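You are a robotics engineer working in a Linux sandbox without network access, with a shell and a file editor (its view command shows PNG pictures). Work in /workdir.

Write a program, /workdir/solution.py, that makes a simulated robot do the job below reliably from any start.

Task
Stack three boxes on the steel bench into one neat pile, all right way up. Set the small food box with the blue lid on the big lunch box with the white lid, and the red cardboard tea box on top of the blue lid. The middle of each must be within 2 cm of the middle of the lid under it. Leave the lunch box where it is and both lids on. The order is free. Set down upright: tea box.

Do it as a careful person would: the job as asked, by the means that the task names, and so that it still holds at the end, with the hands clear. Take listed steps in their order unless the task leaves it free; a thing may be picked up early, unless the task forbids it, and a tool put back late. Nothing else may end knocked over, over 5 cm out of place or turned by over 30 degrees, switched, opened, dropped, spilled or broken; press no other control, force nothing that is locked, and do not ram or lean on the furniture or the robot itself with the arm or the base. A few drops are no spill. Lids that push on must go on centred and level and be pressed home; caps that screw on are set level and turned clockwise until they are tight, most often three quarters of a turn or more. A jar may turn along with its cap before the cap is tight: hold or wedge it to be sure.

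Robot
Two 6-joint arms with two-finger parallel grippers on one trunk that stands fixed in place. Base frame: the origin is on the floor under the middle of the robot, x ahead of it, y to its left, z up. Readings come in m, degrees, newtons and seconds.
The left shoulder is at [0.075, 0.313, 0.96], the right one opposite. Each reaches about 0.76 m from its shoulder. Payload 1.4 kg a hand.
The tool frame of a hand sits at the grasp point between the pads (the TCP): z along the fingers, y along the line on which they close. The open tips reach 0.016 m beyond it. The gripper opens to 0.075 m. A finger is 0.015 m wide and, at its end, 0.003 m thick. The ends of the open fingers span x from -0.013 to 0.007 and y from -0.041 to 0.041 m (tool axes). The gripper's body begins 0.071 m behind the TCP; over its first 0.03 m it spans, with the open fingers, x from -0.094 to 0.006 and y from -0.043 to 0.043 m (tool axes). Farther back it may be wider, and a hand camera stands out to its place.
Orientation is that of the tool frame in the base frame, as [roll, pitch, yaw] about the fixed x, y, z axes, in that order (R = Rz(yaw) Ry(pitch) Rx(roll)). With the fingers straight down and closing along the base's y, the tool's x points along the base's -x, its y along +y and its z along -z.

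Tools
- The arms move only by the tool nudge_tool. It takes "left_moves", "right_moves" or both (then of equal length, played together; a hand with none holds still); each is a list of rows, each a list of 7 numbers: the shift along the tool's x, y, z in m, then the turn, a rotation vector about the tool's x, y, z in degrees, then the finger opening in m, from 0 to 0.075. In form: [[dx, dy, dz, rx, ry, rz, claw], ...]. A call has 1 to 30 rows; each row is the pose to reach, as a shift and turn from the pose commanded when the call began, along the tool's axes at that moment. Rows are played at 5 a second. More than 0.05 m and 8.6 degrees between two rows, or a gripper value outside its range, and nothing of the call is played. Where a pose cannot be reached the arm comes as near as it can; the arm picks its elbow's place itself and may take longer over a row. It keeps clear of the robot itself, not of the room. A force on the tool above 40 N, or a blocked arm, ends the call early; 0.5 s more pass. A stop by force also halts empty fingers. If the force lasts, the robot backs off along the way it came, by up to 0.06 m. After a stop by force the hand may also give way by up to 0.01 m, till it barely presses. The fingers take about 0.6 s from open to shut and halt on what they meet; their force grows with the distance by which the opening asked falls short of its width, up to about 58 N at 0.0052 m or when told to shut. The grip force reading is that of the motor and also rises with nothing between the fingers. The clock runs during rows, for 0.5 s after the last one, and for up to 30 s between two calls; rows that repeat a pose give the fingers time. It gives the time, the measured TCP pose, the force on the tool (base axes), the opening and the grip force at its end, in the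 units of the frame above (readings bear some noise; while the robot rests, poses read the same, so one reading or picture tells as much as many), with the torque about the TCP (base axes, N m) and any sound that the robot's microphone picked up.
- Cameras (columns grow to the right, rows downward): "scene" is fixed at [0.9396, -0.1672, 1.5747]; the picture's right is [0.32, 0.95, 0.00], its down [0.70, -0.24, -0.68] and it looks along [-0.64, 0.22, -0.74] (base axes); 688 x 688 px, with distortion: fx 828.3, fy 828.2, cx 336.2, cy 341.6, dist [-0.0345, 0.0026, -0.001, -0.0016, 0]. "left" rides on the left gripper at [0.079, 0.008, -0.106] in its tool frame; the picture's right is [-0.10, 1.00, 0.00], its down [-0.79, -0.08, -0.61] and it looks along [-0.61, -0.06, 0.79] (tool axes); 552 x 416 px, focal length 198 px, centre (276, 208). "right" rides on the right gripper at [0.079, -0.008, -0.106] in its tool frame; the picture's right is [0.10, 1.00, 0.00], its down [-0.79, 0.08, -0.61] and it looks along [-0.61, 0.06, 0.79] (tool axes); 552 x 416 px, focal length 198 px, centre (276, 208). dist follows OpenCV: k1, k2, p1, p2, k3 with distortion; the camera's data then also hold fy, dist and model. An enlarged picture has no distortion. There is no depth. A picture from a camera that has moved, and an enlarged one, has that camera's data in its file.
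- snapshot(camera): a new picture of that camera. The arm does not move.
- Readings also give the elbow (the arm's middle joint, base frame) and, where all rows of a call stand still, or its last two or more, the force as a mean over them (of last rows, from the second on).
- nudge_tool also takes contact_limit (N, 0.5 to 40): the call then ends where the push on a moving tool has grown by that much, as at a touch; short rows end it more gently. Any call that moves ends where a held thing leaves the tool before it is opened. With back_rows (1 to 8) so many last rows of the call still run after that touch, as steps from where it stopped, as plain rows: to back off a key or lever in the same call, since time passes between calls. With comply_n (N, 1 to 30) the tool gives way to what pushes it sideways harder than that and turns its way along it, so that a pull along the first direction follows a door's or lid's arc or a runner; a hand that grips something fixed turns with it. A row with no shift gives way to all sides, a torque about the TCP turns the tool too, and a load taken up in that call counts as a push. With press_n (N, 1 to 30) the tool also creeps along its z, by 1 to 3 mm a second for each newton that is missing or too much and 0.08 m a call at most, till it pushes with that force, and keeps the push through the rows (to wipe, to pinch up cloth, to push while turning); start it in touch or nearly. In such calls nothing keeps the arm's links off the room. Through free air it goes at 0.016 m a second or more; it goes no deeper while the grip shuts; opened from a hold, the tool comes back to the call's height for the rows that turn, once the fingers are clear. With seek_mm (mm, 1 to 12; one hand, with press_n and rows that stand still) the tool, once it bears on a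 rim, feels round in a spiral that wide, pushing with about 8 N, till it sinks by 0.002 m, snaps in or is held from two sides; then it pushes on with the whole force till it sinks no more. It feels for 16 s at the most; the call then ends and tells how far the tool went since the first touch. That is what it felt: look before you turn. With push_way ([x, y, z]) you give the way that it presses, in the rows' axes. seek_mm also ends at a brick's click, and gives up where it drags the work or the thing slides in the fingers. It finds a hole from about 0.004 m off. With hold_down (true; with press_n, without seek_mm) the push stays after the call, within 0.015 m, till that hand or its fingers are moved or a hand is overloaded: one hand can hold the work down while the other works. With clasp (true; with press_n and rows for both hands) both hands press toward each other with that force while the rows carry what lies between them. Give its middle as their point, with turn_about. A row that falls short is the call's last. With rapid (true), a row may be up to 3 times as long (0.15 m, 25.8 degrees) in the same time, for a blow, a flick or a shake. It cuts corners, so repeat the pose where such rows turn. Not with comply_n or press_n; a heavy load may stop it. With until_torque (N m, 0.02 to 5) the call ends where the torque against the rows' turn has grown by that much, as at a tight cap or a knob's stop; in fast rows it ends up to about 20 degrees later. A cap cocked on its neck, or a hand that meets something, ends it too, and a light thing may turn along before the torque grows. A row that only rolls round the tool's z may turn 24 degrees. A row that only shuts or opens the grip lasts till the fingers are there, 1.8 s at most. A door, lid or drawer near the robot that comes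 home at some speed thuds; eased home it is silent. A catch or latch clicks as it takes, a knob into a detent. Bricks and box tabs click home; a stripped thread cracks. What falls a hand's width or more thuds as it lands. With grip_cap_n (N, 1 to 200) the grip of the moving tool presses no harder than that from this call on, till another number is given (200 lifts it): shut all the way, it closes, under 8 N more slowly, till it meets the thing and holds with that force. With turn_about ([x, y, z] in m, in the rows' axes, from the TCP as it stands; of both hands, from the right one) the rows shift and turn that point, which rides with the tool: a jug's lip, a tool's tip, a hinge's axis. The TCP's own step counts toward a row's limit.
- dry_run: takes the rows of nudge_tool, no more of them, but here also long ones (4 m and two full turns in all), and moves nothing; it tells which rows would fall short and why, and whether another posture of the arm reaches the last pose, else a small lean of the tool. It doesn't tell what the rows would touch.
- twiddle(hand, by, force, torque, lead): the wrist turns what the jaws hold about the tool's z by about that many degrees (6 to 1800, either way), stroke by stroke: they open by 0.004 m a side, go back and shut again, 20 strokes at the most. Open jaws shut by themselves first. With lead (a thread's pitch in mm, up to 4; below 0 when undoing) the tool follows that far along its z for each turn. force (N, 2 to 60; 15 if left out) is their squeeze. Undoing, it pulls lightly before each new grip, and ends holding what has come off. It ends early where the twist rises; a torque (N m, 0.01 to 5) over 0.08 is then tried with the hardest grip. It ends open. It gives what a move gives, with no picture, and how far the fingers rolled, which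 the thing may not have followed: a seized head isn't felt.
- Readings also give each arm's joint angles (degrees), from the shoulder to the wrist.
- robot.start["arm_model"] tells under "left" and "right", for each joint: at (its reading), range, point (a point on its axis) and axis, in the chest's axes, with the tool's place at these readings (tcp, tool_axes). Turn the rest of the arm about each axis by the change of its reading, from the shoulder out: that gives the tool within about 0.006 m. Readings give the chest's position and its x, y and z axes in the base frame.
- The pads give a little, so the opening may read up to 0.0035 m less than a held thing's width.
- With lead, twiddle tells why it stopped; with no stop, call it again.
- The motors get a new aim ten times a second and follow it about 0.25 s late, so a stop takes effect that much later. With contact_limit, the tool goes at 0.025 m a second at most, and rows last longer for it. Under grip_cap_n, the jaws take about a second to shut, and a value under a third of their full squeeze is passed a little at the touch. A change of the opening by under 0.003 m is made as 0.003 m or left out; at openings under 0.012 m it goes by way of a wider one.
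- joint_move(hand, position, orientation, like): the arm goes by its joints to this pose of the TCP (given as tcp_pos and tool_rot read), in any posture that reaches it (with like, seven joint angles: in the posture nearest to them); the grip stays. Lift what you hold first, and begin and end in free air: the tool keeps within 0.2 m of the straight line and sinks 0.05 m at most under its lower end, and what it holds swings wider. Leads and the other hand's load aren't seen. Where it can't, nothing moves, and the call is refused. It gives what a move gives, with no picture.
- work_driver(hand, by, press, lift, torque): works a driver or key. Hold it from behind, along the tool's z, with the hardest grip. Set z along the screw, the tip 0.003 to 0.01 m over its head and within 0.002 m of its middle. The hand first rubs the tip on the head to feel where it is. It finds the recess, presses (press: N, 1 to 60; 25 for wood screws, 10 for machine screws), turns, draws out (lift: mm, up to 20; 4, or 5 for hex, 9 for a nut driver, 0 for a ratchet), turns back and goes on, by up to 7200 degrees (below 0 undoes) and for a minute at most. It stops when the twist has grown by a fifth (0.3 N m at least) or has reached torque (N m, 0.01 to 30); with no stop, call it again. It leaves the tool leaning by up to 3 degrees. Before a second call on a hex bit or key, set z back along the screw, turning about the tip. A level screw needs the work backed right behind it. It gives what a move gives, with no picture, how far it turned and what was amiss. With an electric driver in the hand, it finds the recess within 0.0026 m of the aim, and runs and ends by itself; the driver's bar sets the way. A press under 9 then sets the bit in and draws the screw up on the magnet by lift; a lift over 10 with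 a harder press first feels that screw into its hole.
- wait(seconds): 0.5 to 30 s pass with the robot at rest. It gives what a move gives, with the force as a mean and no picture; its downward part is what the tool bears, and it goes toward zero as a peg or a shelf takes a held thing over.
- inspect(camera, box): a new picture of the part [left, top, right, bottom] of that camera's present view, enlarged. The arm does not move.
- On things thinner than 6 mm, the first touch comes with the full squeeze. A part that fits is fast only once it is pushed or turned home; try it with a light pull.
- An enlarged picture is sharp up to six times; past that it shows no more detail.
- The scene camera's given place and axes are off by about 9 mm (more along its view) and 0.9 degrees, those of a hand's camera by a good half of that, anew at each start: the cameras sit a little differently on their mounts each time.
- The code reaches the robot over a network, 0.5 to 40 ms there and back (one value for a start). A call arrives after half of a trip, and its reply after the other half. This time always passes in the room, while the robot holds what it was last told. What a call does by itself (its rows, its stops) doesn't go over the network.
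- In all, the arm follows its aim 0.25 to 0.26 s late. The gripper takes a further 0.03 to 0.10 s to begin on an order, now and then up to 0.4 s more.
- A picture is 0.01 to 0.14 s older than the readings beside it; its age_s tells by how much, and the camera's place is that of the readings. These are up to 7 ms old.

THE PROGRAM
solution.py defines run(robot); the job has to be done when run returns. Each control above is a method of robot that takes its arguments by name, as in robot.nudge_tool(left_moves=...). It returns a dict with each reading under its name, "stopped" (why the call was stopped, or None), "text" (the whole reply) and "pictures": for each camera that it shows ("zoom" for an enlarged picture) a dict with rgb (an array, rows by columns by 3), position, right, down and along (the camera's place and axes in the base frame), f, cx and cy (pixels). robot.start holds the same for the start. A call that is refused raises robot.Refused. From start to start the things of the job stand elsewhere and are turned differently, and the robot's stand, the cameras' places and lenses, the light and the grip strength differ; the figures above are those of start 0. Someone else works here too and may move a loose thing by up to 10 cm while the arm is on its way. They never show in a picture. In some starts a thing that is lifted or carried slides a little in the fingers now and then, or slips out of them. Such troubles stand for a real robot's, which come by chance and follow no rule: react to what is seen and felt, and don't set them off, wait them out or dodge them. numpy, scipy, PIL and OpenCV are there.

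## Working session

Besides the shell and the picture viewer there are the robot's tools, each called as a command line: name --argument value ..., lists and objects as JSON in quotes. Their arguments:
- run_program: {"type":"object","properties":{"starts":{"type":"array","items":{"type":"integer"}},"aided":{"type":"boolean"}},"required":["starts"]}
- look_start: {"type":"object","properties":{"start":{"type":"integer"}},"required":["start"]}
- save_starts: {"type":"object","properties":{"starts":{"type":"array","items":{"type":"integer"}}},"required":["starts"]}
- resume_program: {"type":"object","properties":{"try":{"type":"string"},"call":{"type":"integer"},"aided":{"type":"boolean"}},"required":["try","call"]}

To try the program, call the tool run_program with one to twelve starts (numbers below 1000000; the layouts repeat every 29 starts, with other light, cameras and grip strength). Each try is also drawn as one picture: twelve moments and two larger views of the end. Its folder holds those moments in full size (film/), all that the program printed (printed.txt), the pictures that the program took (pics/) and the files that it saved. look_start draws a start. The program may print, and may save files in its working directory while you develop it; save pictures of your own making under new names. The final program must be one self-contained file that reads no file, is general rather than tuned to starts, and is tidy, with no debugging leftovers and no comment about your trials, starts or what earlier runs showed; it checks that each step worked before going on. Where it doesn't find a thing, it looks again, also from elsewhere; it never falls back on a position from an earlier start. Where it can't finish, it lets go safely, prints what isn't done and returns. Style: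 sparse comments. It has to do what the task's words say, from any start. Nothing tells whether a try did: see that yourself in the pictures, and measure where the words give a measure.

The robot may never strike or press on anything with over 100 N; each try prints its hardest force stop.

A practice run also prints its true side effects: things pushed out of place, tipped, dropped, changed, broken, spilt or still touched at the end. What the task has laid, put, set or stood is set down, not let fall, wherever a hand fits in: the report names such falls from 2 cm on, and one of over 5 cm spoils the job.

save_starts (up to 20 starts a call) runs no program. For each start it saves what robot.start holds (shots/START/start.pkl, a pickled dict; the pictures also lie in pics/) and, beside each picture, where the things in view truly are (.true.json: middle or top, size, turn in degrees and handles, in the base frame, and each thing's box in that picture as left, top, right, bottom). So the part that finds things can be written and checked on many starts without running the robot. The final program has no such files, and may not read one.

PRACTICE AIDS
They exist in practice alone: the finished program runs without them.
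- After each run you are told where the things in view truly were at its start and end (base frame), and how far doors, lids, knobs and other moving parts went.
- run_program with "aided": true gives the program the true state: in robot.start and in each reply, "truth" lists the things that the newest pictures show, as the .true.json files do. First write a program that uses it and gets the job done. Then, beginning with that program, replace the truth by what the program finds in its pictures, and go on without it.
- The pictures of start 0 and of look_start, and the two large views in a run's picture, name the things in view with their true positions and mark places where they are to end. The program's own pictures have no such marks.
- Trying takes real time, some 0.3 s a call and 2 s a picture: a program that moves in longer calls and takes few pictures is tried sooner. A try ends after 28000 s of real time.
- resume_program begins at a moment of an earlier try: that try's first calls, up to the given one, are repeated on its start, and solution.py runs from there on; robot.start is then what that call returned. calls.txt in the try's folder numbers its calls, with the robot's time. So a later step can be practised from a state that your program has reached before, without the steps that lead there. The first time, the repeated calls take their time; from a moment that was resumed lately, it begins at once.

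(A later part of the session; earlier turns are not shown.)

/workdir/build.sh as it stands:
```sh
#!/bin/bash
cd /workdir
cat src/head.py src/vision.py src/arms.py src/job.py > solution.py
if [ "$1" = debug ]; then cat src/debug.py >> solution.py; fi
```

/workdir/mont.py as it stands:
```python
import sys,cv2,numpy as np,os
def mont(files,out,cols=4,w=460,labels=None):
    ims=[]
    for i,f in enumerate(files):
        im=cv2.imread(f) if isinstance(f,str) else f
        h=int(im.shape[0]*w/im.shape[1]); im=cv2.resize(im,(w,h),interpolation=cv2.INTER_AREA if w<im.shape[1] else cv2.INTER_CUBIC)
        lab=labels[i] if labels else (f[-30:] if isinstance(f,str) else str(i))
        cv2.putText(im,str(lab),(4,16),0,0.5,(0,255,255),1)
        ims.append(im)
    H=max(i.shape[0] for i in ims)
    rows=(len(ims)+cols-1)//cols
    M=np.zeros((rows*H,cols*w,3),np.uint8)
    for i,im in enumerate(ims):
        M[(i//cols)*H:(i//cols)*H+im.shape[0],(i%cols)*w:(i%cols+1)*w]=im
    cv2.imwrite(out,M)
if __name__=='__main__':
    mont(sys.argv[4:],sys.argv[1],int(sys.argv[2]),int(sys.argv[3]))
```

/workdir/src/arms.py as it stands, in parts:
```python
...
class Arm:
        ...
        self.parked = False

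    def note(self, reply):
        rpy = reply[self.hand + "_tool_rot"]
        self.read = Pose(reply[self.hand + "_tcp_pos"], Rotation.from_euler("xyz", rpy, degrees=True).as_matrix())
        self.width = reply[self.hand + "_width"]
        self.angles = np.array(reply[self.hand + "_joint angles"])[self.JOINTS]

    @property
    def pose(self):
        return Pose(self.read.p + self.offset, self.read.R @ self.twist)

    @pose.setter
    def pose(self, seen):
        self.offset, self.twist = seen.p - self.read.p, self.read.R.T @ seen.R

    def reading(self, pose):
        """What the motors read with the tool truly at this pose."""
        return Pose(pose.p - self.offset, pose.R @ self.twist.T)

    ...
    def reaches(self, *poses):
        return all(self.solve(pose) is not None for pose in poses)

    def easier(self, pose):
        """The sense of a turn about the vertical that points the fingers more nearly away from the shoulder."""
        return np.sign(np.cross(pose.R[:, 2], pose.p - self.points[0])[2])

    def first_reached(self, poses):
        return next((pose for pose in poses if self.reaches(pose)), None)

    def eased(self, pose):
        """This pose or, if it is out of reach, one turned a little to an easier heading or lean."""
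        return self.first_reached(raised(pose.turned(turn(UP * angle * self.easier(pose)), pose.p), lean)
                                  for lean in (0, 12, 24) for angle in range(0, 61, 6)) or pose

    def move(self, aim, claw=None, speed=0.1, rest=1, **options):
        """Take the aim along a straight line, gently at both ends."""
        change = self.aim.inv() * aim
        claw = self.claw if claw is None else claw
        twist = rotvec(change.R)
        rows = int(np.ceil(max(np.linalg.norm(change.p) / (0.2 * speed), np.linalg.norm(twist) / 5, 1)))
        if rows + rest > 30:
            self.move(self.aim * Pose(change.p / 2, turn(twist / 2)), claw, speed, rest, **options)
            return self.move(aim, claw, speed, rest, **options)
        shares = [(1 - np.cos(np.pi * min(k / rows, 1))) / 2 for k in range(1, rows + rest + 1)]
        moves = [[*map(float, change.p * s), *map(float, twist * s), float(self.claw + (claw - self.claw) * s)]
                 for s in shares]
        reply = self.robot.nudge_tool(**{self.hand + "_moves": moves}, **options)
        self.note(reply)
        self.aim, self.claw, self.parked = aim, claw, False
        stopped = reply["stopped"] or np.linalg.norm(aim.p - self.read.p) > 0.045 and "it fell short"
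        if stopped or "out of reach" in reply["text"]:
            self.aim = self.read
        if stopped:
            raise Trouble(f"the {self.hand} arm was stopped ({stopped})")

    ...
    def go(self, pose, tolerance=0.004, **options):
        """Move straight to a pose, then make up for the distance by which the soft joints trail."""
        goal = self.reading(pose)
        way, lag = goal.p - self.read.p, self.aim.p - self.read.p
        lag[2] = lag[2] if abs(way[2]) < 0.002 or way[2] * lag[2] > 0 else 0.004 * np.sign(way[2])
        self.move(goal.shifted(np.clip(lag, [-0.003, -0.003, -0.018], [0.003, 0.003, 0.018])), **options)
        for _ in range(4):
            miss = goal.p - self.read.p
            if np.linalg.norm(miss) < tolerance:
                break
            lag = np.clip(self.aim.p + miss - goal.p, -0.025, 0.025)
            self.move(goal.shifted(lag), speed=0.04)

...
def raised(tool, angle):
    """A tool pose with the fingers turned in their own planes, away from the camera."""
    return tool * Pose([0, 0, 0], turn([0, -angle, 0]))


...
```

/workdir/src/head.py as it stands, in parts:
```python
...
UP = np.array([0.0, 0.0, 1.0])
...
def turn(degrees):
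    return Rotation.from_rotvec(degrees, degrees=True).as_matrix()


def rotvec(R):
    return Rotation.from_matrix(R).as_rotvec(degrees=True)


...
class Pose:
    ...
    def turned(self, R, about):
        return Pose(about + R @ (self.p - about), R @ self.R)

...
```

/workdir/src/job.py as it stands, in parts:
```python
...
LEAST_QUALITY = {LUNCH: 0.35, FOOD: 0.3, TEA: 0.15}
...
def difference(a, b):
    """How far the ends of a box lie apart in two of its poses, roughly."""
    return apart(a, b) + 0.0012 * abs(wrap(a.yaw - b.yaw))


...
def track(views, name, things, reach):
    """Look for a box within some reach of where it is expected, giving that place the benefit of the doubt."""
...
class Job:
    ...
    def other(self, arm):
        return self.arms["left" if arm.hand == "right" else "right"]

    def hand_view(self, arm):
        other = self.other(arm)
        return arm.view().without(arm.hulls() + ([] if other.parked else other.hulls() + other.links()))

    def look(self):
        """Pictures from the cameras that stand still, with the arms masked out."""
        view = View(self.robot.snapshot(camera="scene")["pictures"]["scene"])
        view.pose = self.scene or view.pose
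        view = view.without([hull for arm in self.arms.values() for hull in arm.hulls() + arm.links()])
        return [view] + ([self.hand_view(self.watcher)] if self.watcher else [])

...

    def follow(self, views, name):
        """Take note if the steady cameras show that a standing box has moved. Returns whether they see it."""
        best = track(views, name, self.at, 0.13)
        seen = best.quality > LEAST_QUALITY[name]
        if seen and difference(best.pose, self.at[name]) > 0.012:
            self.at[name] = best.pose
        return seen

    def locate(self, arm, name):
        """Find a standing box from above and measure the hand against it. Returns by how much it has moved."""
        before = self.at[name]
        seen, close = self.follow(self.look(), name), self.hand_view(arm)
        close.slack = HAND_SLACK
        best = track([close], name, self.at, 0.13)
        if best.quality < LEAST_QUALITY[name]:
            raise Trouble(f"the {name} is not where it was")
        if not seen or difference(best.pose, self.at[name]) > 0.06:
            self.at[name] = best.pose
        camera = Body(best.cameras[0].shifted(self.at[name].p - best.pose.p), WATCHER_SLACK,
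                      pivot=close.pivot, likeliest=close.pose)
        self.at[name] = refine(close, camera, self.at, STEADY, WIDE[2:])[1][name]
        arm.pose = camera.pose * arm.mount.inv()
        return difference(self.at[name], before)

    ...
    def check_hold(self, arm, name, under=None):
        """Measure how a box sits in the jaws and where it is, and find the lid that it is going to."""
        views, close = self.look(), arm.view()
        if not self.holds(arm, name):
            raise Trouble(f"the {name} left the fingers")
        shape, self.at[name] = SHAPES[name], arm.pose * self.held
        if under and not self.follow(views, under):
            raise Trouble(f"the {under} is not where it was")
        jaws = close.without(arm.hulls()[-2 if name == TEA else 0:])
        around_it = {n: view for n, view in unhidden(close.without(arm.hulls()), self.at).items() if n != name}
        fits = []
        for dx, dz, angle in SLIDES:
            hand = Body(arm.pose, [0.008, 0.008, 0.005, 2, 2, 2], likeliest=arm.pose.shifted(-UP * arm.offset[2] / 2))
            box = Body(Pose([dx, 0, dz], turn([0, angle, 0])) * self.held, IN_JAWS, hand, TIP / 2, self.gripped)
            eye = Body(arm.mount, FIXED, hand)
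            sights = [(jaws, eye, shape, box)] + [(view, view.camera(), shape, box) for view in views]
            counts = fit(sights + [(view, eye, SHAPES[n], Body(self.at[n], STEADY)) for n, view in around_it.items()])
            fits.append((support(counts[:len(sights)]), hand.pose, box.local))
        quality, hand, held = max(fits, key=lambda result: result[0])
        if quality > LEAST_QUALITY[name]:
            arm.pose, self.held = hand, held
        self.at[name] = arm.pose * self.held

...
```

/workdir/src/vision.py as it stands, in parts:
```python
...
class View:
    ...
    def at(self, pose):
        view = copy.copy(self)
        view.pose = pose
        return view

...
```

```bash
cd /workdir && for s in 4 9 10 11; do echo == $s; grep -B3 "PRINT Trying" runs/017_start$s/log.txt | grep -v " track\| true" | cut -c1-260; done; echo; W=200 ./lg 017_start8 | grep -v " true " | sed -n 14,50p
```

```text
== 4
  34.6 TEXT left hand out of reach, approached as far as the arm can: row 2 (row 2: joint 3 at its end (1 is at the shoulder); short by 0.011 m and 1.0 degrees) ['stopped', 'text', 'time_s', 'chest position', 'chest axes', 'truth', 'pictures']
  35.5 TEXT left hand out of reach, approached as far as the arm can: row 2 (row 2: joint 3 at its end (1 is at the shoulder); short by 0.009 m and 1.0 degrees) ['stopped', 'text', 'time_s', 'chest position', 'chest axes', 'truth', 'pictures']
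  35.5   go l 5 calls [0.341 0.214 0.942] miss [-31.   0.  -5.] lag [0. 0. 0.] w 0.0439 F [0.7, -1.1, -0.8]
  38.8 PRINT Trying again: the left arm was stopped (it fell short).
--
  51.6 TEXT left hand out of reach, approached as far as the arm can: row 2 (row 2: joint 3 at its end (1 is at the shoulder); short by 0.013 m and 0.0 degrees) ['stopped', 'text', 'time_s', 'chest position', 'chest axes', 'truth', 'pictures']
  52.6 TEXT left hand out of reach, approached as far as the arm can: row 2 (row 2: joint 3 at its end (1 is at the shoulder); short by 0.012 m and 0.0 degrees) ['stopped', 'text', 'time_s', 'chest position', 'chest axes', 'truth', 'pictures']
  52.6   go l 5 calls [0.357 0.214 0.929] miss [-36.   2.  -0.] lag [0. 0. 0.] w 0.0439 F [2.0, 0.5, -2.3]
  56.0 PRINT Trying again: the left arm was stopped (it fell short).
== 9
  33.4 TEXT left hand out of reach, approached as far as the arm can: row 2 (row 2: joint 3 at its end (1 is at the shoulder); short by 0.011 m and 1.0 degrees) ['stopped', 'text', 'time_s', 'chest position', 'chest axes', 'truth', 'pictures']
  34.3 TEXT left hand out of reach, approached as far as the arm can: row 2 (row 2: joint 3 at its end (1 is at the shoulder); short by 0.01 m and 1.0 degrees) ['stopped', 'text', 'time_s', 'chest position', 'chest axes', 'truth', 'pictures']
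  34.3   go l 5 calls [0.36  0.288 0.944] miss [-33.  -3.  -4.] lag [0. 0. 0.] w 0.044 F [2.0, -0.4, -2.0]
  37.5 PRINT Trying again: the left arm was stopped (it fell short).
== 10
  32.5 TEXT left hand out of reach, approached as far as the arm can: row 2 (row 2: joint 3 at its end (1 is at the shoulder); short by 0.009 m and 0.0 degrees) ['stopped', 'text', 'time_s', 'chest position', 'chest axes', 'truth', 'pictures']
  33.4 TEXT left hand out of reach, approached as far as the arm can: row 2 (row 2: joint 3 at its end (1 is at the shoulder); short by 0.009 m and 0.0 degrees) ['stopped', 'text', 'time_s', 'chest position', 'chest axes', 'truth', 'pictures']
  33.4   go l 5 calls [0.398 0.281 0.936] miss [-39.  -1.  -2.] lag [0. 0. 0.] w 0.0442 F [1.6, -0.4, 0.2]
  36.7 PRINT Trying again: the left arm was stopped (it fell short).
== 11
  32.8 TEXT left hand out of reach, approached as far as the arm can: row 2 (row 2: joint 3 at its end (1 is at the shoulder); short by 0.011 m and 0.0 degrees) ['stopped', 'text', 'time_s', 'chest position', 'chest axes', 'truth', 'pictures']
  33.7 TEXT left hand out of reach, approached as far as the arm can: row 2 (row 2: joint 3 at its end (1 is at the shoulder); short by 0.01 m and 0.0 degrees) ['stopped', 'text', 'time_s', 'chest position', 'chest axes', 'truth', 'pictures']
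  33.7   go l 5 calls [0.286 0.221 0.953] miss [-20.  -1.  -3.] lag [0. 0. 0.] w 0.0439 F [4.4, -1.9, -1.8]
  36.9 PRINT Trying again: the left arm was stopped (it fell short).

 48.4 held food q [0.74 0.83 0.7 0.72 0. ] #12 w 0.0163 drot [2.6 -0.6 1.8] dp [-5. 0. 4.] => [0.483 0.032 0.888] y-89.2 t11.2 err [8. -8. -21.] RELERR [-0. -0. -2.] tilt 11/11
 52.0 held food q [0.74 0.84 0.65 0.75 0.18] #15 w 0.0163 drot [2.3 -0.6 1.7] dp [-4. 0. 5.] => [0.483 0.031 0.893] y-89.8 t8.8 err [9. -10. -19.] RELERR [-1. 0. -2.] tilt 9/8
 62.0 set down food [0.492 0.028 0.866] y90.4 tool [0.435 0.031 0.931] y-127.8 t98.9 q [26. 22. 0. 149. -75. 78. 90.]
 75.0 align q 0.80 [0.87 0.76 0.58] #16 0.5s
 75.0 watch left True err [-4. -8. -8.] [-0.2 2.8 0.5]
 75.0 survey lunc [0.492 0.028 0.8 ] y90.1 | food [0.492 0.029 0.866] y-89.6 | tea [0.486 -0.262 0.8 ] y0.8 offsets 1 inf RELERR [-0. -0. -0.] tilt 0/0 RELERR [3. -0. -0.] tilt 0/0
 75.0 watch left True err [-4. -8. -8.] [-0.2 2.8 0.5]
 75.0 plan tea dip 34 heading 0
 79.4 locate tea q [0.58 0. 0.79] #17 [0.486 -0.262 0.8 ] y0.8 off 0 err [-3. -12. -8.] [2.8 0.3 -3.7]
 81.2 home_in tea q [0.81] #18 [0.486 -0.262 0.8 ] y0.8 off 0 err [-3. -13. -7.] [2.8 0.2 -3.7]
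 85.7 home_in tea q [0.8] #19 [0.486 -0.262 0.8 ] y0.8 off 0 err [-2. -14. -6.] [2.9 0.2 -3.7]
 95.7 picked tea w 0.0646 q [8. 9. 0. 143. -29. 93. 8.]
 97.6 STOPPED stopped in row 3 (right hand): the held thing left the tool; the commanded pose is now the measured one
 104.3 held tea q [0.71 0.45 0.47 0.7 0.72] #22 w 0.0598 drot [0.5 -3. -1.2] dp [13. 1. 4.] => [0.475 -0.258 0.965] y0.9 t1.0 err [-8. -9. -1.] 
 109.5 held tea q [0.71 0.35 0.43 0.74 0.49] #25 w 0.0598 drot [0.5 -2.9 0. ] dp [13. -0. 4.] => [0.487 -0.261 0.821] y0.6 t2.4 err [-6. -9. -0.] 
 118.7 set down tea [0.486 -0.262 0.8 ] y0.8 tool [0.472 -0.261 0.867] y178.8 t125.9 q [6. 11. 0. 138. -24. 91. 7.]
 126.8 PRINT Trying again: the right arm was stopped (stopped in row 3 (right hand): the held thing left the tool; the commanded pose is now the measured one).
 126.8 watch left True err [-4. -8. -8.] [-0.2 2.8 0.5]
 126.8 survey lunc [0.492 0.028 0.8 ] y90.1 | food [0.492 0.029 0.866] y-89.7 | tea [0.498 -0.264 0.8 ] y3.6 offsets 1 inf RELERR [0. 0. -0.] tilt 0/0 RELERR [3. -0. -0.] tilt 0/0
 126.8 watch left True err [-4. -8. -8.] [-0.2 2.8 0.5]
 126.8 plan tea dip 34 heading 0
 130.4 locate tea q [0.61 0.04 0.67] #26 [0.498 -0.264 0.8 ] y3.6 off 0 err [-7. -12. -10.] [1.3 -2.5 -4.3]
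 132.2 home_in tea q [0.8] #27 [0.498 -0.264 0.8 ] y3.6 off 0 err [-6. -15. -8.] [1.5 -2.6 -4.4]
 136.6 home_in tea q [0.8] #28 [0.498 -0.264 0.8 ] y3.6 off 0 err [-5. -16. -7.] [1.5 -2.6 -4.4]
 145.9 picked tea w 0.0646 q [7. 12. 0. 138. -23. 91. 6.]
 148.2 held tea q [0.68 0.38 0.42 0.79 0.46] #31 w 0.0646 drot [0.1 -2.5 0.2] dp [0. 0. 2.] => [0.497 -0.259 0.824] y3.3 t1.6 err [-6. -12. -1.] 
 160.3 held tea q [0.79 0.33 0.3 0. 0.46] #34 w 0.0643 drot [-0.7 3.8 1.2] dp [4. 0. 6.] => [0.498 0.014 0.98 ] y84.5 t8.9 err [3. -19. -0.] RELERR [1. 0. 4.] tilt 9/9
 163.3 held tea q [0.8 0.51 0.4 0. 0.49] #37 w 0.0643 drot [-1.3 1. 1.3] dp [4. 1. 7.] => [0.488 0.027 0.951] y90.7 t2.8 err [4. -19. -3.] RELERR [1. -3. 3.] tilt 3/1
 171.4 set down tea [0.492 0.029 0.934] y-89.7 tool [0.494 -0.001 0.992] y-89.5 t121.4 q [24. 38. 0. 63. 45. 38. -47.]
 177.6 watch left True err [-4. -8. -8.] [-0.2 2.8 0.5]
 177.6 survey lunc [0.492 0.028 0.8 ] y90.2 | food [0.493 0.03 0.866] y-89.3 | tea [0.491 0.03 0.934] y90.9 offsets 2 2 RELERR [1. -0. -0.] tilt 0/0 RELERR [-3. -2. 0.] tilt 0/0
 177.6 PRINT Done: the threees are stacked.
```

```bash
cd /workdir && W=200 ./lg 017_start0 80 140 all | grep -v " shift\|  go " | head -60
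```

```text
 85.2 go r 1 calls [0.419 -0.187 0.977] miss [1. -0. 1.] lag [-0. 0. -3.] w 0.075 F [-2.4, -0.6, 0.4]
 85.2 track tea q 0.33 [0.507 -0.185 0.8 ] y1.2
 85.2 track tea q 0.41 [0.499 -0.18 0.8 ] y1.0
 85.2 locate tea q [0.68 0.71 0.5 ] #11 [0.508 -0.184 0.8 ] y0.7 off 2 err [-12. -11. 10.] [-2.5 -5.3 2.9]
 85.2 true food [0.495, -0.011, 0.896] y-90.0 | tea [0.509, -0.169, 0.839] y0.0 | lunc [0.49, -0.01, 0.831] y-90.0 t0
 87.9 go r 1 calls [0.422 -0.185 0.907] miss [1. 0. -1.] lag [-0. 0. -3.] w 0.075 F [-0.2, -1.2, 1.9]
 87.9 track tea q 0.31 [0.507 -0.185 0.8 ] y1.3
 87.9 home_in tea q [0.78] #12 [0.508 -0.184 0.8 ] y0.7 off 0 err [-11. -10. 10.] [-2.6 -5.4 2.9]
 87.9 true food [0.495, -0.011, 0.896] y-90.0 | tea [0.509, -0.169, 0.839] y0.0 | lunc [0.49, -0.01, 0.831] y-90.0 t0
 92.8 go r 4 calls [0.441 -0.186 0.888] miss [1. 1. 2.] lag [-0. 0. -2.] w 0.075 F [-0.1, 0.8, 2.0]
 92.8 track tea q 0.32 [0.507 -0.183 0.8 ] y-1.1
 92.8 home_in tea q [0.79] #13 [0.508 -0.184 0.8 ] y0.7 off 0 err [-11. -9. 10.] [-2.6 -5.4 2.9]
 92.8 true food [0.495, -0.011, 0.896] y-90.0 | tea [0.509, -0.169, 0.839] y0.0 | lunc [0.49, -0.01, 0.831] y-90.0 t0
 96.5 go r 3 calls [0.451 -0.184 0.885] miss [-2. -1. -1.] lag [-1. -1. -4.] w 0.075 F [0.9, 1.0, 0.7]
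 99.5 go r 2 calls [0.483 -0.183 0.861] miss [-3. -1. -3.] lag [1. -1. -3.] w 0.075 F [-3.7, -0.7, 1.1]
 102.6 picked tea w 0.0644 q [21. 22. 0. 118. -3. 107. 12.]
 105.4 go r 2 calls [0.485 -0.183 0.883] miss [-1. -1. -4.] lag [9. 2. 10.] w 0.0644 F [-3.1, -1.6, -2.8]
 105.4 held tea q [0.43 0.55 0.14 0.71 0.56] #16 w 0.0644 drot [-1.9 6.4 0.8] dp [-11. -0. -10.] => [0.506 -0.181 0.841] y1.3 t7.1 err [-11. -9. 15.] 
 105.4 true food [0.495, -0.011, 0.896] y-90.0 | tea [0.51, -0.168, 0.859] y0.0 t1 | lunc [0.49, -0.01, 0.831] y-90.0 t0
 109.0 go r 1 calls [0.484 -0.182 1.022] miss [2. -0. 6.] lag [5. 1. 17.] w 0.0644 F [-0.7, 0.4, -4.2]
 114.5 go r 2 calls [0.494 -0.051 1.017] miss [-1. -0. -1.] lag [1. 6. 6.] w 0.0644 F [-6.0, -1.6, -4.0]
 114.5 track food q 0.26 [0.492 -0.026 0.866] y-89.8
 122.9 go r 4 calls [0.482 -0.184 1.016] miss [1. -0. 1.] lag [6. -0. 5.] w 0.0644 F [0.8, 0.7, 0.3]
 122.9 held tea q [0.68 0.46 0.48 0.26 0.71] #19 w 0.0644 drot [-1.1 2.3 -0.1] dp [6. 1. -1.] => [0.506 -0.186 0.955] y1.9 t1.8 err [-12. -10. 15.] 
 122.9 true food [0.495, -0.011, 0.896] y-90.0 | tea [0.506, -0.169, 0.99] y0.0 t2 | lunc [0.49, -0.01, 0.831] y-90.0 t0
 124.6 lower to 0.8628
```

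```bash
cd /workdir && W=200 ./lg 017_start9 16 38 all | grep -v " true \|TEXT" | head -30; cd runs/017_start0; grep -n "114.5" calls.txt; ls pics | grep png | tr '\n' ' '
```

```text
 19.2 track lunch q 0.80 [0.48 0.048 0.8 ] y90.3
 19.2 track food q 0.64 [0.469 0.278 0.8 ] y90.5
 19.2 track tea q 0.44 [0.402 -0.263 0.8 ] y4.1
 19.2 align q 0.92 [0.93 0.88 0.55] #0 0.6s
 19.2 watch right True err [-13. -0. -4.] [1.9 1.8 -3.8]
 19.2 track lunch q 0.91 [0.481 0.048 0.8 ] y90.3
 19.2 track food q 0.89 [0.469 0.278 0.8 ] y89.9
 19.2 track tea q 0.51 [0.403 -0.262 0.8 ] y4.0
 19.2 survey lunc [0.481 0.048 0.8 ] y90.3 | food [0.469 0.278 0.8 ] y89.9 | tea [0.403 -0.262 0.8 ] y4.0 offsets inf inf RELERR [-2. 0. -0.] tilt 0/0 RELERR [6. 1. -0.] tilt 0/0
 19.2 watch right True err [-13. -0. -4.] [1.9 1.8 -3.8]
 19.2 plan food dip 12 heading 60
 23.6 go l 1 calls [0.372 0.279 0.976] miss [1. 1. -3.] lag [-1. -2. -3.] w 0.044 F [0.1, 1.3, 2.3]
 23.6 track food q 0.89 [0.469 0.278 0.8 ] y-90.2
 23.6 track food q 0.85 [0.476 0.271 0.8 ] y-89.7
 23.6 locate food q [0.79 0.85 0. ] #1 [0.469 0.278 0.8 ] y-90.0 off 1 err [-5. 8. -8.] [-1.5 -0. 0.4]
 29.8 go l 5 calls [0.368 0.285 0.938] miss [-7. 0. -1.] lag [0. 0. 0.] w 0.044 F [2.3, -0.9, -2.3]
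 34.3 go l 5 calls [0.36 0.288 0.944] miss [-33. -3. -4.] lag [0. 0. 0.] w 0.044 F [2.0, -0.4, -2.0]
 37.5 PRINT Trying again: the left arm was stopped (it fell short).
 37.5 watch right True err [-13. -0. -4.] [1.9 1.8 -3.8]
 37.5 track lunch q 0.90 [0.481 0.047 0.8 ] y90.3
 37.5 track food q 0.89 [0.469 0.278 0.8 ] y-90.0
 37.5 track tea q 0.52 [0.403 -0.262 0.8 ] y4.0
 37.5 survey lunc [0.481 0.047 0.8 ] y90.3 | food [0.469 0.278 0.8 ] y-90.0 | tea [0.403 -0.262 0.8 ] y4.0 offsets inf inf RELERR [-2. 0. -0.] tilt 0/0 RELERR [6. 1. -0.] tilt 0/0
 37.5 watch right True err [-13. -0. -4.] [1.9 1.8 -3.8]
 37.5 plan food dip 12 heading 52
104:104 114.5 s nudge_tool
105:105 114.5 s snapshot
000_left.png 000_right.png 000_scene.png 004_right.png 006_right.png 010_left.png 012_left.png 014_scene.png 018_scene.png 019_right.png 020_scene.png 021_right.png 024_scene.png 025_right.png 026_left.png 029_scene.png 030_right.png 031_left.png 038_scene.png 039_right.png 040_left.png 049_scene.png 050_right.png 051_left.png 057_scene.png 058_right.png 059_left.png 081_scene.png 082_left.png 083_scene.png 084_left.png 088_scene.png 089_left.png 090_right.png 092_scene.png 093_left.png 094_right.png 099_scene.png 100_left.png 101_right.png 112_scene.png 113_left.png 114_right.png 119_scene.png 120_left.png 121_right.png 127_scene.png 128_left.png 129_right.png 151_scene.png 152_left.png 155_scene.png 156_left.png 157_right.png 160_scene.png 161_left.png 162_right.png 166_scene.png 167_left.png 168_right.png 175_scene.png 176_left.png 177_right.png 183_scene.png 184_left.png 185_right.png 188_scene.png 189_left.png 190_right.png 202_scene.png 203_left.png 
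```

```bash
cd /workdir/runs/017_start0; grep -n snapshot calls.txt | sed -n 30,50p | tr '\n' ' '; python ../../mont.py ../../v/a.jpg 3 430 pics/119_scene.png pics/120_left.png pics/121_right.png; W=200 ../../lg 017_start0 140 220 | grep -v " true"
```

```text
78:78 85.3 s snapshot 79:79 86.1 s snapshot 81:81 88.0 s snapshot 82:82 88.0 s snapshot 83:83 88.8 s snapshot 88:88 92.8 s snapshot 89:89 92.8 s snapshot 90:90 93.6 s snapshot 99:99 105.5 s snapshot 100:100 105.5 s snapshot 101:101 105.6 s snapshot 105:105 114.5 s snapshot 106:106 114.6 s snapshot 107:107 114.6 s snapshot 112:112 122.9 s snapshot 113:113 123.0 s snapshot 114:114 123.0 s snapshot 133:133 151.4 s snapshot 134:134 151.5 s snapshot 137:137 156.7 s snapshot 138:138 156.8 s snapshot grep: runs/017_start0/log.txt: No such file or directory
```

View /workdir/v/a.jpg

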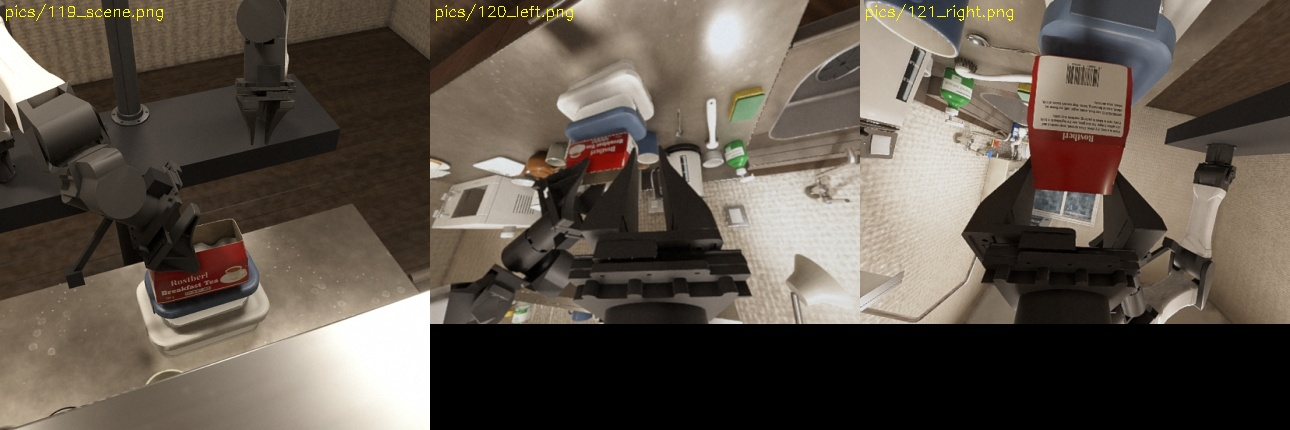

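```bash
cd /workdir && python - <<'E'
p='src/head.py'; s=open(p).read()
s=s.replace('''    @property
    def yaw(self):''','''    def toward(self, other, share):
        return Pose(self.p + share * (other.p - self.p), turn(share * rotvec(other.R @ self.R.T)) @ self.R)

    @property
    def yaw(self):''')
open(p,'w').write(s)

p='src/arms.py'; s=open(p).read()
old=s[s.index('    def eased('):s.index('    def move(self')]
new='''    def eased(self, pose):
        """This pose or, if it is out of reach, one turned a little to another heading or lean."""
        angles = sorted(range(-42, 61, 6), key=lambda angle: abs(angle - 1))
        return self.first_reached(raised(pose.turned(turn(UP * angle * self.easier(pose)), pose.p), lean)
                                  for lean in (0, 12, 24) for angle in angles) or pose

'''
s=s.replace(old,new)
s=s.replace('''            self.move(self.aim * Pose(change.p / 2, turn(twist / 2)), claw, speed, rest, **options)''','''            self.move(self.aim.toward(aim, 0.5), claw, speed, rest, **options)''')
s=s.replace('''        """Move straight to a pose, then make up for the distance by which the soft joints trail."""
        goal = self.reading(pose)
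''','''        """Move straight to a pose, then make up for the distance by which the soft joints trail."""
        if np.linalg.norm(pose.p - self.pose.p) > 0.06:
            for between in [self.pose.toward(pose, share) for share in (0.25, 0.5, 0.75)]:
                if not self.reaches(between):
                    self.move(self.reading(self.eased(between)), **options)
        goal = self.reading(pose)
''')
open(p,'w').write(s)

p='src/job.py'; s=open(p).read()
old=s[s.index('    def follow(self'):s.index('    def locate(self')]
new='''    def follow(self, views, name):
        """Take note if the steady cameras show that a standing box has moved. Returns how well they see it."""
        best = track(views, name, self.at, 0.13)
        if best.quality > LEAST_QUALITY[name] and difference(best.pose, self.at[name]) > 0.012:
            self.at[name] = best.pose
        return best.quality

'''
s=s.replace(old,new)
s=s.replace("seen, close = self.follow(self.look(), name), self.hand_view(arm)","seen, close = self.follow(self.look(), name) > LEAST_QUALITY[name], self.hand_view(arm)")
s=s.replace("if under and not self.follow(views, under):","if under and self.follow(views, under) < LEAST_QUALITY[under] / 2:")
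s=s.replace('''        quality, hand, held = max(fits, key=lambda result: result[0])
''','''        quality, hand, held = max(fits, key=lambda result: result[0] * (1.1 if result is fits[0] else 1))
''')
open(p,'w').write(s)
E
./build.sh debug && python -c "import solution"; cat > sm <<'E'
#!/bin/bash
# sm run : short summary of a run
for d in runs/$1_start*; do echo "== $d"; grep "PRINT\|STOPPED\|FAILED" $d/log.txt | cut -c1-150; echo "   short: $(grep -c 'out of reach' $d/log.txt)  $(grep survey $d/log.txt | tail -1 | sed 's/.*offsets/offsets/; s/  */ /g; s/tilt 0\/0//g')"; done
E
chmod +x sm
```

```text
(no output)
```

run_program --starts '[9,12,13,14,15,16,17,18]' --aided true

```text
start 9: the program ran to its end; ended at 118 s after 125 calls; force stops 0; side effects: none; picture: runs/018_start9/film.png
truly, at the start (base frame, m): food box middle [0.48, 0.27, 0.83], turned -90.0 degrees; lid middle [0.49, 0.04, 0.861], turned -90.0 degrees; tea box middle [0.408, -0.271, 0.839], turned 3.0 degrees; lid middle [0.48, 0.27, 0.859], turned -90.0 degrees; handleless tea cup middle [0.635, -0.285, 0.839], turned -90.0 degrees; tumbler middle [0.65, -0.2, 0.846], turned -90.0 degrees; teapot lid middle [0.67, -0.408, 0.903], turned 80.0 degrees; teapot middle [0.67, -0.41, 0.847], turned 80.0 degrees; mug middle [0.65, -0.075, 0.847], turned -70.0 degrees; lunch box middle [0.49, 0.04, 0.831], turned -90.0 degrees; toaster browning dial middle [0.747, -0.19, 0.838], turned to 100.0 degrees (shut 0.0, open 250.0); toaster cancel button middle [0.75, -0.13, 0.838], slid to -0.0 (shut 0.0, open 0.002); measuring jug middle [0.85, -0.335, 0.862], turned 10.0 degrees
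truly, at the end (base frame, m): food box middle [0.492, 0.04, 0.896], turned -88.0 degrees; lid middle [0.49, 0.04, 0.861], turned -90.0 degrees; tea box middle [0.493, 0.045, 0.973], turned 92.0 degrees; lid middle [0.492, 0.04, 0.925], turned -88.0 degrees
truly, parts that move: toaster browning dial turns from 0 (shut) to 250 (open) degrees: 100 at the start, 100 to 100 on the way, 100 at the end; toaster cancel button slides from 0 (shut) to 2 (open) mm: -0 at the start, -0 to -0 on the way, -0 at the end; top bench unit drawer slides from 0 (shut) to 605 (open) mm: 0 at the start, 0 to 0 on the way, 0 at the end; kettle switch turns from 0 (shut) to 14 (open) degrees: 0 at the start, 0 to 0 on the way, 0 at the end; second bench unit drawer slides from 0 (shut) to 605 (open) mm: 0 at the start, 0 to 0 on the way, 0 at the end; toaster lever slides from 0 (shut) to 76 (open) mm: -0 at the start, -0 to -0 on the way, -0 at the end
Done: the three boxes are stacked.

start 12: the program ran to its end; ended at 180 s after 192 calls; force stops 0; side effects: none; picture: runs/018_start12/film.png
truly, at the start (base frame, m): food box middle [0.53, 0.27, 0.83], turned -90.0 degrees; lid middle [0.54, 0.04, 0.861], turned -90.0 degrees; tea box middle [0.49, -0.176, 0.839], turned 0.0 degrees; lid middle [0.53, 0.27, 0.859], turned -90.0 degrees; handleless tea cup middle [0.685, -0.285, 0.839], turned -90.0 degrees; tumbler middle [0.7, -0.2, 0.846], turned -90.0 degrees; teapot lid middle [0.72, -0.408, 0.903], turned 80.0 degrees; teapot middle [0.72, -0.41, 0.847], turned 80.0 degrees; lunch box middle [0.54, 0.04, 0.831], turned -90.0 degrees; mug middle [0.7, -0.075, 0.847], turned -70.0 degrees
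truly, at the end (base frame, m): food box middle [0.543, 0.045, 0.896], turned -90.0 degrees; lid middle [0.54, 0.04, 0.861], turned -90.0 degrees; tea box middle [0.541, 0.051, 0.973], turned 92.0 degrees; lid middle [0.543, 0.045, 0.925], turned -90.0 degrees
truly, parts that move: top bench unit drawer slides from 0 (shut) to 605 (open) mm: 0 at the start, 0 to 0 on the way, 0 at the end; kettle switch turns from 0 (shut) to 14 (open) degrees: 0 at the start, 0 to 0 on the way, 0 at the end; second bench unit drawer slides from 0 (shut) to 605 (open) mm: 0 at the start, 0 to 0 on the way, 0 at the end; toaster browning dial turns from 0 (shut) to 250 (open) degrees: 100 at the start, 100 to 100 on the way, 100 at the end; toaster lever slides from 0 (shut) to 76 (open) mm: -0 at the start, -0 to -0 on the way, -0 at the end; kettle lid turns from 0 (shut) to 82 (open) degrees: -0 at the start, -0 to -0 on the way, -0 at the end
Trying again: the fingers missed the food box.
Trying again: the right arm was stopped (stopped in row 8 (right hand): the held thing left the tool; the commanded pose is now the measured one).
Done: the three boxes are stacked.

start 13: the program ran to its end; ended at 111 s after 116 calls; force stops 0; side effects: none; picture: runs/018_start13/film.png
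truly, at the start (base frame, m): food box middle [0.43, 0.22, 0.83], turned -90.0 degrees; lid middle [0.44, -0.01, 0.861], turned -90.0 degrees; tea box middle [0.366, -0.186, 0.839], turned 0.0 degrees; lid middle [0.43, 0.22, 0.859], turned -90.0 degrees; handleless tea cup middle [0.585, -0.335, 0.839], turned -90.0 degrees; tumbler middle [0.6, -0.25, 0.846], turned -90.0 degrees; teapot lid middle [0.62, -0.458, 0.903], turned 80.0 degrees; mug middle [0.6, -0.125, 0.847], turned -70.0 degrees; teapot middle [0.62, -0.46, 0.847], turned 80.0 degrees; lunch box middle [0.44, -0.01, 0.831], turned -90.0 degrees; toaster browning dial middle [0.697, -0.24, 0.838], turned to 100.0 degrees (shut 0.0, open 250.0); toaster cancel button middle [0.7, -0.18, 0.838], slid to -0.0 (shut 0.0, open 0.002); top bench unit drawer middle [0.597, -0.022, 0.688], slid to 0.0 (shut 0.0, open 0.605); mug middle [0.66, -0.01, 0.847], turned -120.0 degrees; measuring jug middle [0.8, -0.385, 0.862], turned 10.0 degrees; toaster lever middle [0.806, -0.21, 0.926], slid to -0.0 (shut 0.0, open 0.076)
truly, at the end (base frame, m): food box middle [0.44, -0.01, 0.896], turned -89.0 degrees; lid middle [0.44, -0.01, 0.861], turned -90.0 degrees; tea box middle [0.442, -0.007, 0.973], turned 92.0 degrees; lid middle [0.44, -0.01, 0.925], turned -89.0 degrees; teapot lid middle [0.62, -0.458, 0.903], turned 80.0 degrees; handleless tea cup middle [0.585, -0.335, 0.839], turned -90.0 degrees; teapot middle [0.62, -0.46, 0.847], turned 80.0 degrees
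truly, parts that move: toaster browning dial turns from 0 (shut) to 250 (open) degrees: 100 at the start, 100 to 100 on the way, 100 at the end; toaster cancel button slides from 0 (shut) to 2 (open) mm: -0 at the start, -0 to -0 on the way, -0 at the end; top bench unit drawer slides from 0 (shut) to 605 (open) mm: 0 at the start, 0 to 0 on the way, 0 at the end; toaster lever slides from 0 (shut) to 76 (open) mm: -0 at the start, -0 to -0 on the way, -0 at the end; kettle switch turns from 0 (shut) to 14 (open) degrees: 0 at the start, 0 to 0 on the way, 0 at the end; second bench unit drawer slides from 0 (shut) to 605 (open) mm: 0 at the start, 0 to 0 on the way, 0 at the end
Done: the three boxes are stacked.

start 14: the program ran to its end; ended at 186 s after 202 calls; force stops 0; side effects: none; picture: runs/018_start14/film.png
truly, at the start (base frame, m): food box middle [0.48, 0.22, 0.83], turned -90.0 degrees; lid middle [0.49, -0.01, 0.861], turned -90.0 degrees; tea box middle [0.442, -0.176, 0.839], turned 0.0 degrees; lid middle [0.48, 0.22, 0.859], turned -90.0 degrees; lunch box middle [0.49, -0.01, 0.831], turned -90.0 degrees; mug middle [0.65, -0.125, 0.847], turned -70.0 degrees
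truly, at the end (base frame, m): food box middle [0.488, -0.007, 0.896], turned -88.0 degrees; lid middle [0.49, -0.01, 0.861], turned -90.0 degrees; tea box middle [0.488, -0.005, 0.973], turned 94.0 degrees; lid middle [0.488, -0.007, 0.925], turned -88.0 degrees
truly, parts that move: toaster cancel button slides from 0 (shut) to 2 (open) mm: -0 at the start, -0 to -0 on the way, -0 at the end; toaster browning dial turns from 0 (shut) to 250 (open) degrees: 100 at the start, 100 to 100 on the way, 100 at the end; top bench unit drawer slides from 0 (shut) to 605 (open) mm: 0 at the start, 0 to 0 on the way, 0 at the end; second bench unit drawer slides from 0 (shut) to 605 (open) mm: 0 at the start, 0 to 0 on the way, 0 at the end; toaster lever slides from 0 (shut) to 76 (open) mm: -0 at the start, -0 to -0 on the way, -0 at the end; kettle switch turns from 0 (shut) to 14 (open) degrees: 0 at the start, 0 to 0 on the way, 0 at the end
Trying again: the tea box left the fingers.
Trying again: the tea box left the fingers.
Done: the three boxes are stacked.

start 15: the program ran to its end; ended at 114 s after 115 calls; force stops 0; side effects: none; picture: runs/018_start15/film.png
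truly, at the start (base frame, m): food box middle [0.48, 0.27, 0.83], turned -90.0 degrees; lid middle [0.49, 0.04, 0.861], turned -90.0 degrees; tea box middle [0.493, -0.171, 0.839], turned 0.0 degrees; lid middle [0.48, 0.27, 0.859], turned -90.0 degrees; handleless tea cup middle [0.635, -0.285, 0.839], turned -90.0 degrees; tumbler middle [0.65, -0.2, 0.846], turned -90.0 degrees; teapot lid middle [0.67, -0.408, 0.903], turned 80.0 degrees; teapot middle [0.67, -0.41, 0.847], turned 80.0 degrees; mug middle [0.65, -0.075, 0.847], turned -70.0 degrees; lunch box middle [0.49, 0.04, 0.831], turned -90.0 degrees; toaster browning dial middle [0.747, -0.19, 0.838], turned to 100.0 degrees (shut 0.0, open 250.0); toaster cancel button middle [0.75, -0.13, 0.838], slid to -0.0 (shut 0.0, open 0.002); measuring jug middle [0.85, -0.335, 0.862], turned 10.0 degrees
truly, at the end (base frame, m): food box middle [0.491, 0.04, 0.896], turned -89.0 degrees; lid middle [0.49, 0.04, 0.861], turned -90.0 degrees; tea box middle [0.495, 0.039, 0.973], turned 91.0 degrees; lid middle [0.491, 0.04, 0.925], turned -89.0 degrees
truly, parts that move: toaster browning dial turns from 0 (shut) to 250 (open) degrees: 100 at the start, 100 to 100 on the way, 100 at the end; toaster cancel button slides from 0 (shut) to 2 (open) mm: -0 at the start, -0 to -0 on the way, -0 at the end; top bench unit drawer slides from 0 (shut) to 605 (open) mm: 0 at the start, 0 to 0 on the way, 0 at the end; second bench unit drawer slides from 0 (shut) to 605 (open) mm: 0 at the start, 0 to 0 on the way, 0 at the end; toaster lever slides from 0 (shut) to 76 (open) mm: -0 at the start, -0 to -0 on the way, -0 at the end
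Done: the three boxes are stacked.

start 16: the program ran to its end; ended at 122 s after 132 calls; force stops 0; side effects: none; picture: runs/018_start16/film.png
truly, at the start (base frame, m): food box middle [0.48, 0.22, 0.83], turned -90.0 degrees; lid middle [0.49, -0.01, 0.861], turned -90.0 degrees; tea box middle [0.505, -0.318, 0.839], turned 0.0 degrees; lid middle [0.48, 0.22, 0.859], turned -90.0 degrees; handleless tea cup middle [0.635, -0.335, 0.839], turned -90.0 degrees; tumbler middle [0.65, -0.25, 0.846], turned -90.0 degrees; lunch box middle [0.49, -0.01, 0.831], turned -90.0 degrees; mug middle [0.65, -0.125, 0.847], turned -70.0 degrees; teapot lid middle [0.67, -0.458, 0.903], turned 80.0 degrees; teapot middle [0.67, -0.46, 0.847], turned 80.0 degrees; toaster browning dial middle [0.747, -0.24, 0.838], turned to 100.0 degrees (shut 0.0, open 250.0); toaster cancel button middle [0.75, -0.18, 0.838], slid to -0.0 (shut 0.0, open 0.002); top bench unit drawer middle [0.647, -0.022, 0.688], slid to 0.0 (shut 0.0, open 0.605); mug middle [0.71, -0.01, 0.847], turned -120.0 degrees
truly, at the end (base frame, m): food box middle [0.49, -0.01, 0.896], turned -90.0 degrees; lid middle [0.49, -0.01, 0.861], turned -90.0 degrees; tea box middle [0.491, -0.005, 0.973], turned 90.0 degrees; lid middle [0.49, -0.01, 0.925], turned -90.0 degrees
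truly, parts that move: toaster browning dial turns from 0 (shut) to 250 (open) degrees: 100 at the start, 100 to 100 on the way, 100 at the end; toaster cancel button slides from 0 (shut) to 2 (open) mm: -0 at the start, -0 to -0 on the way, -0 at the end; top bench unit drawer slides from 0 (shut) to 605 (open) mm: 0 at the start, 0 to 0 on the way, 0 at the end; kettle switch turns from 0 (shut) to 14 (open) degrees: 0 at the start, 0 to 0 on the way, 0 at the end; second bench unit drawer slides from 0 (shut) to 605 (open) mm: 0 at the start, 0 to 0 on the way, 0 at the end; toaster lever slides from 0 (shut) to 76 (open) mm: -0 at the start, -0 to -0 on the way, -0 at the end
Done: the three boxes are stacked.

start 17: the program ran to its end; ended at 121 s after 122 calls; force stops 0; side effects: none; picture: runs/018_start17/film.png
truly, at the start (base frame, m): food box middle [0.53, 0.27, 0.83], turned -90.0 degrees; lid middle [0.54, 0.04, 0.861], turned -90.0 degrees; tea box middle [0.452, -0.224, 0.839], turned 0.0 degrees; lid middle [0.53, 0.27, 0.859], turned -90.0 degrees; handleless tea cup middle [0.685, -0.285, 0.839], turned -90.0 degrees; tumbler middle [0.7, -0.2, 0.846], turned -90.0 degrees; teapot lid middle [0.72, -0.408, 0.903], turned 80.0 degrees; teapot middle [0.72, -0.41, 0.847], turned 80.0 degrees; lunch box middle [0.54, 0.04, 0.831], turned -90.0 degrees; mug middle [0.7, -0.075, 0.847], turned -70.0 degrees; toaster cancel button middle [0.8, -0.13, 0.838], slid to -0.0 (shut 0.0, open 0.002)
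truly, at the end (base frame, m): food box middle [0.544, 0.037, 0.896], turned -90.0 degrees; lid middle [0.54, 0.04, 0.861], turned -90.0 degrees; tea box middle [0.544, 0.04, 0.973], turned 89.0 degrees; lid middle [0.544, 0.037, 0.925], turned -90.0 degrees
truly, parts that move: toaster cancel button slides from 0 (shut) to 2 (open) mm: -0 at the start, -0 to -0 on the way, -0 at the end; toaster browning dial turns from 0 (shut) to 250 (open) degrees: 100 at the start, 100 to 100 on the way, 100 at the end; top bench unit drawer slides from 0 (shut) to 605 (open) mm: 0 at the start, 0 to 0 on the way, 0 at the end; kettle switch turns from 0 (shut) to 14 (open) degrees: 0 at the start, 0 to 0 on the way, 0 at the end; toaster lever slides from 0 (shut) to 76 (open) mm: -0 at the start, -0 to -0 on the way, -0 at the end; kettle lid turns from 0 (shut) to 82 (open) degrees: -0 at the start, -0 to -0 on the way, -0 at the end
Done: the three boxes are stacked.

start 18: the program ran to its end; ended at 115 s after 117 calls; force stops 0; side effects: none; picture: runs/018_start18/film.png
truly, at the start (base frame, m): food box middle [0.48, 0.27, 0.83], turned -90.0 degrees; lid middle [0.49, 0.04, 0.861], turned -90.0 degrees; tea box middle [0.485, -0.15, 0.839], turned 0.0 degrees; lid middle [0.48, 0.27, 0.859], turned -90.0 degrees; handleless tea cup middle [0.635, -0.285, 0.839], turned -90.0 degrees; tumbler middle [0.65, -0.2, 0.846], turned -90.0 degrees; teapot middle [0.67, -0.41, 0.847], turned 80.0 degrees; mug middle [0.65, -0.075, 0.847], turned -70.0 degrees; lunch box middle [0.49, 0.04, 0.831], turned -90.0 degrees; measuring jug middle [0.85, -0.335, 0.862], turned 10.0 degrees
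truly, at the end (base frame, m): food box middle [0.495, 0.042, 0.896], turned -88.0 degrees; lid middle [0.49, 0.04, 0.861], turned -90.0 degrees; tea box middle [0.494, 0.045, 0.973], turned 93.0 degrees; lid middle [0.495, 0.042, 0.925], turned -88.0 degrees
truly, parts that move: top bench unit drawer slides from 0 (shut) to 605 (open) mm: 0 at the start, 0 to 0 on the way, 0 at the end; second bench unit drawer slides from 0 (shut) to 605 (open) mm: 0 at the start, 0 to 0 on the way, 0 at the end; toaster browning dial turns from 0 (shut) to 250 (open) degrees: 100 at the start, 100 to 100 on the way, 100 at the end; toaster lever slides from 0 (shut) to 76 (open) mm: -0 at the start, -0 to -0 on the way, -0 at the end; kettle lid turns from 0 (shut) to 82 (open) degrees: -0 at the start, -0 to -0 on the way, -0 at the end
Done: the three boxes are stacked.
```

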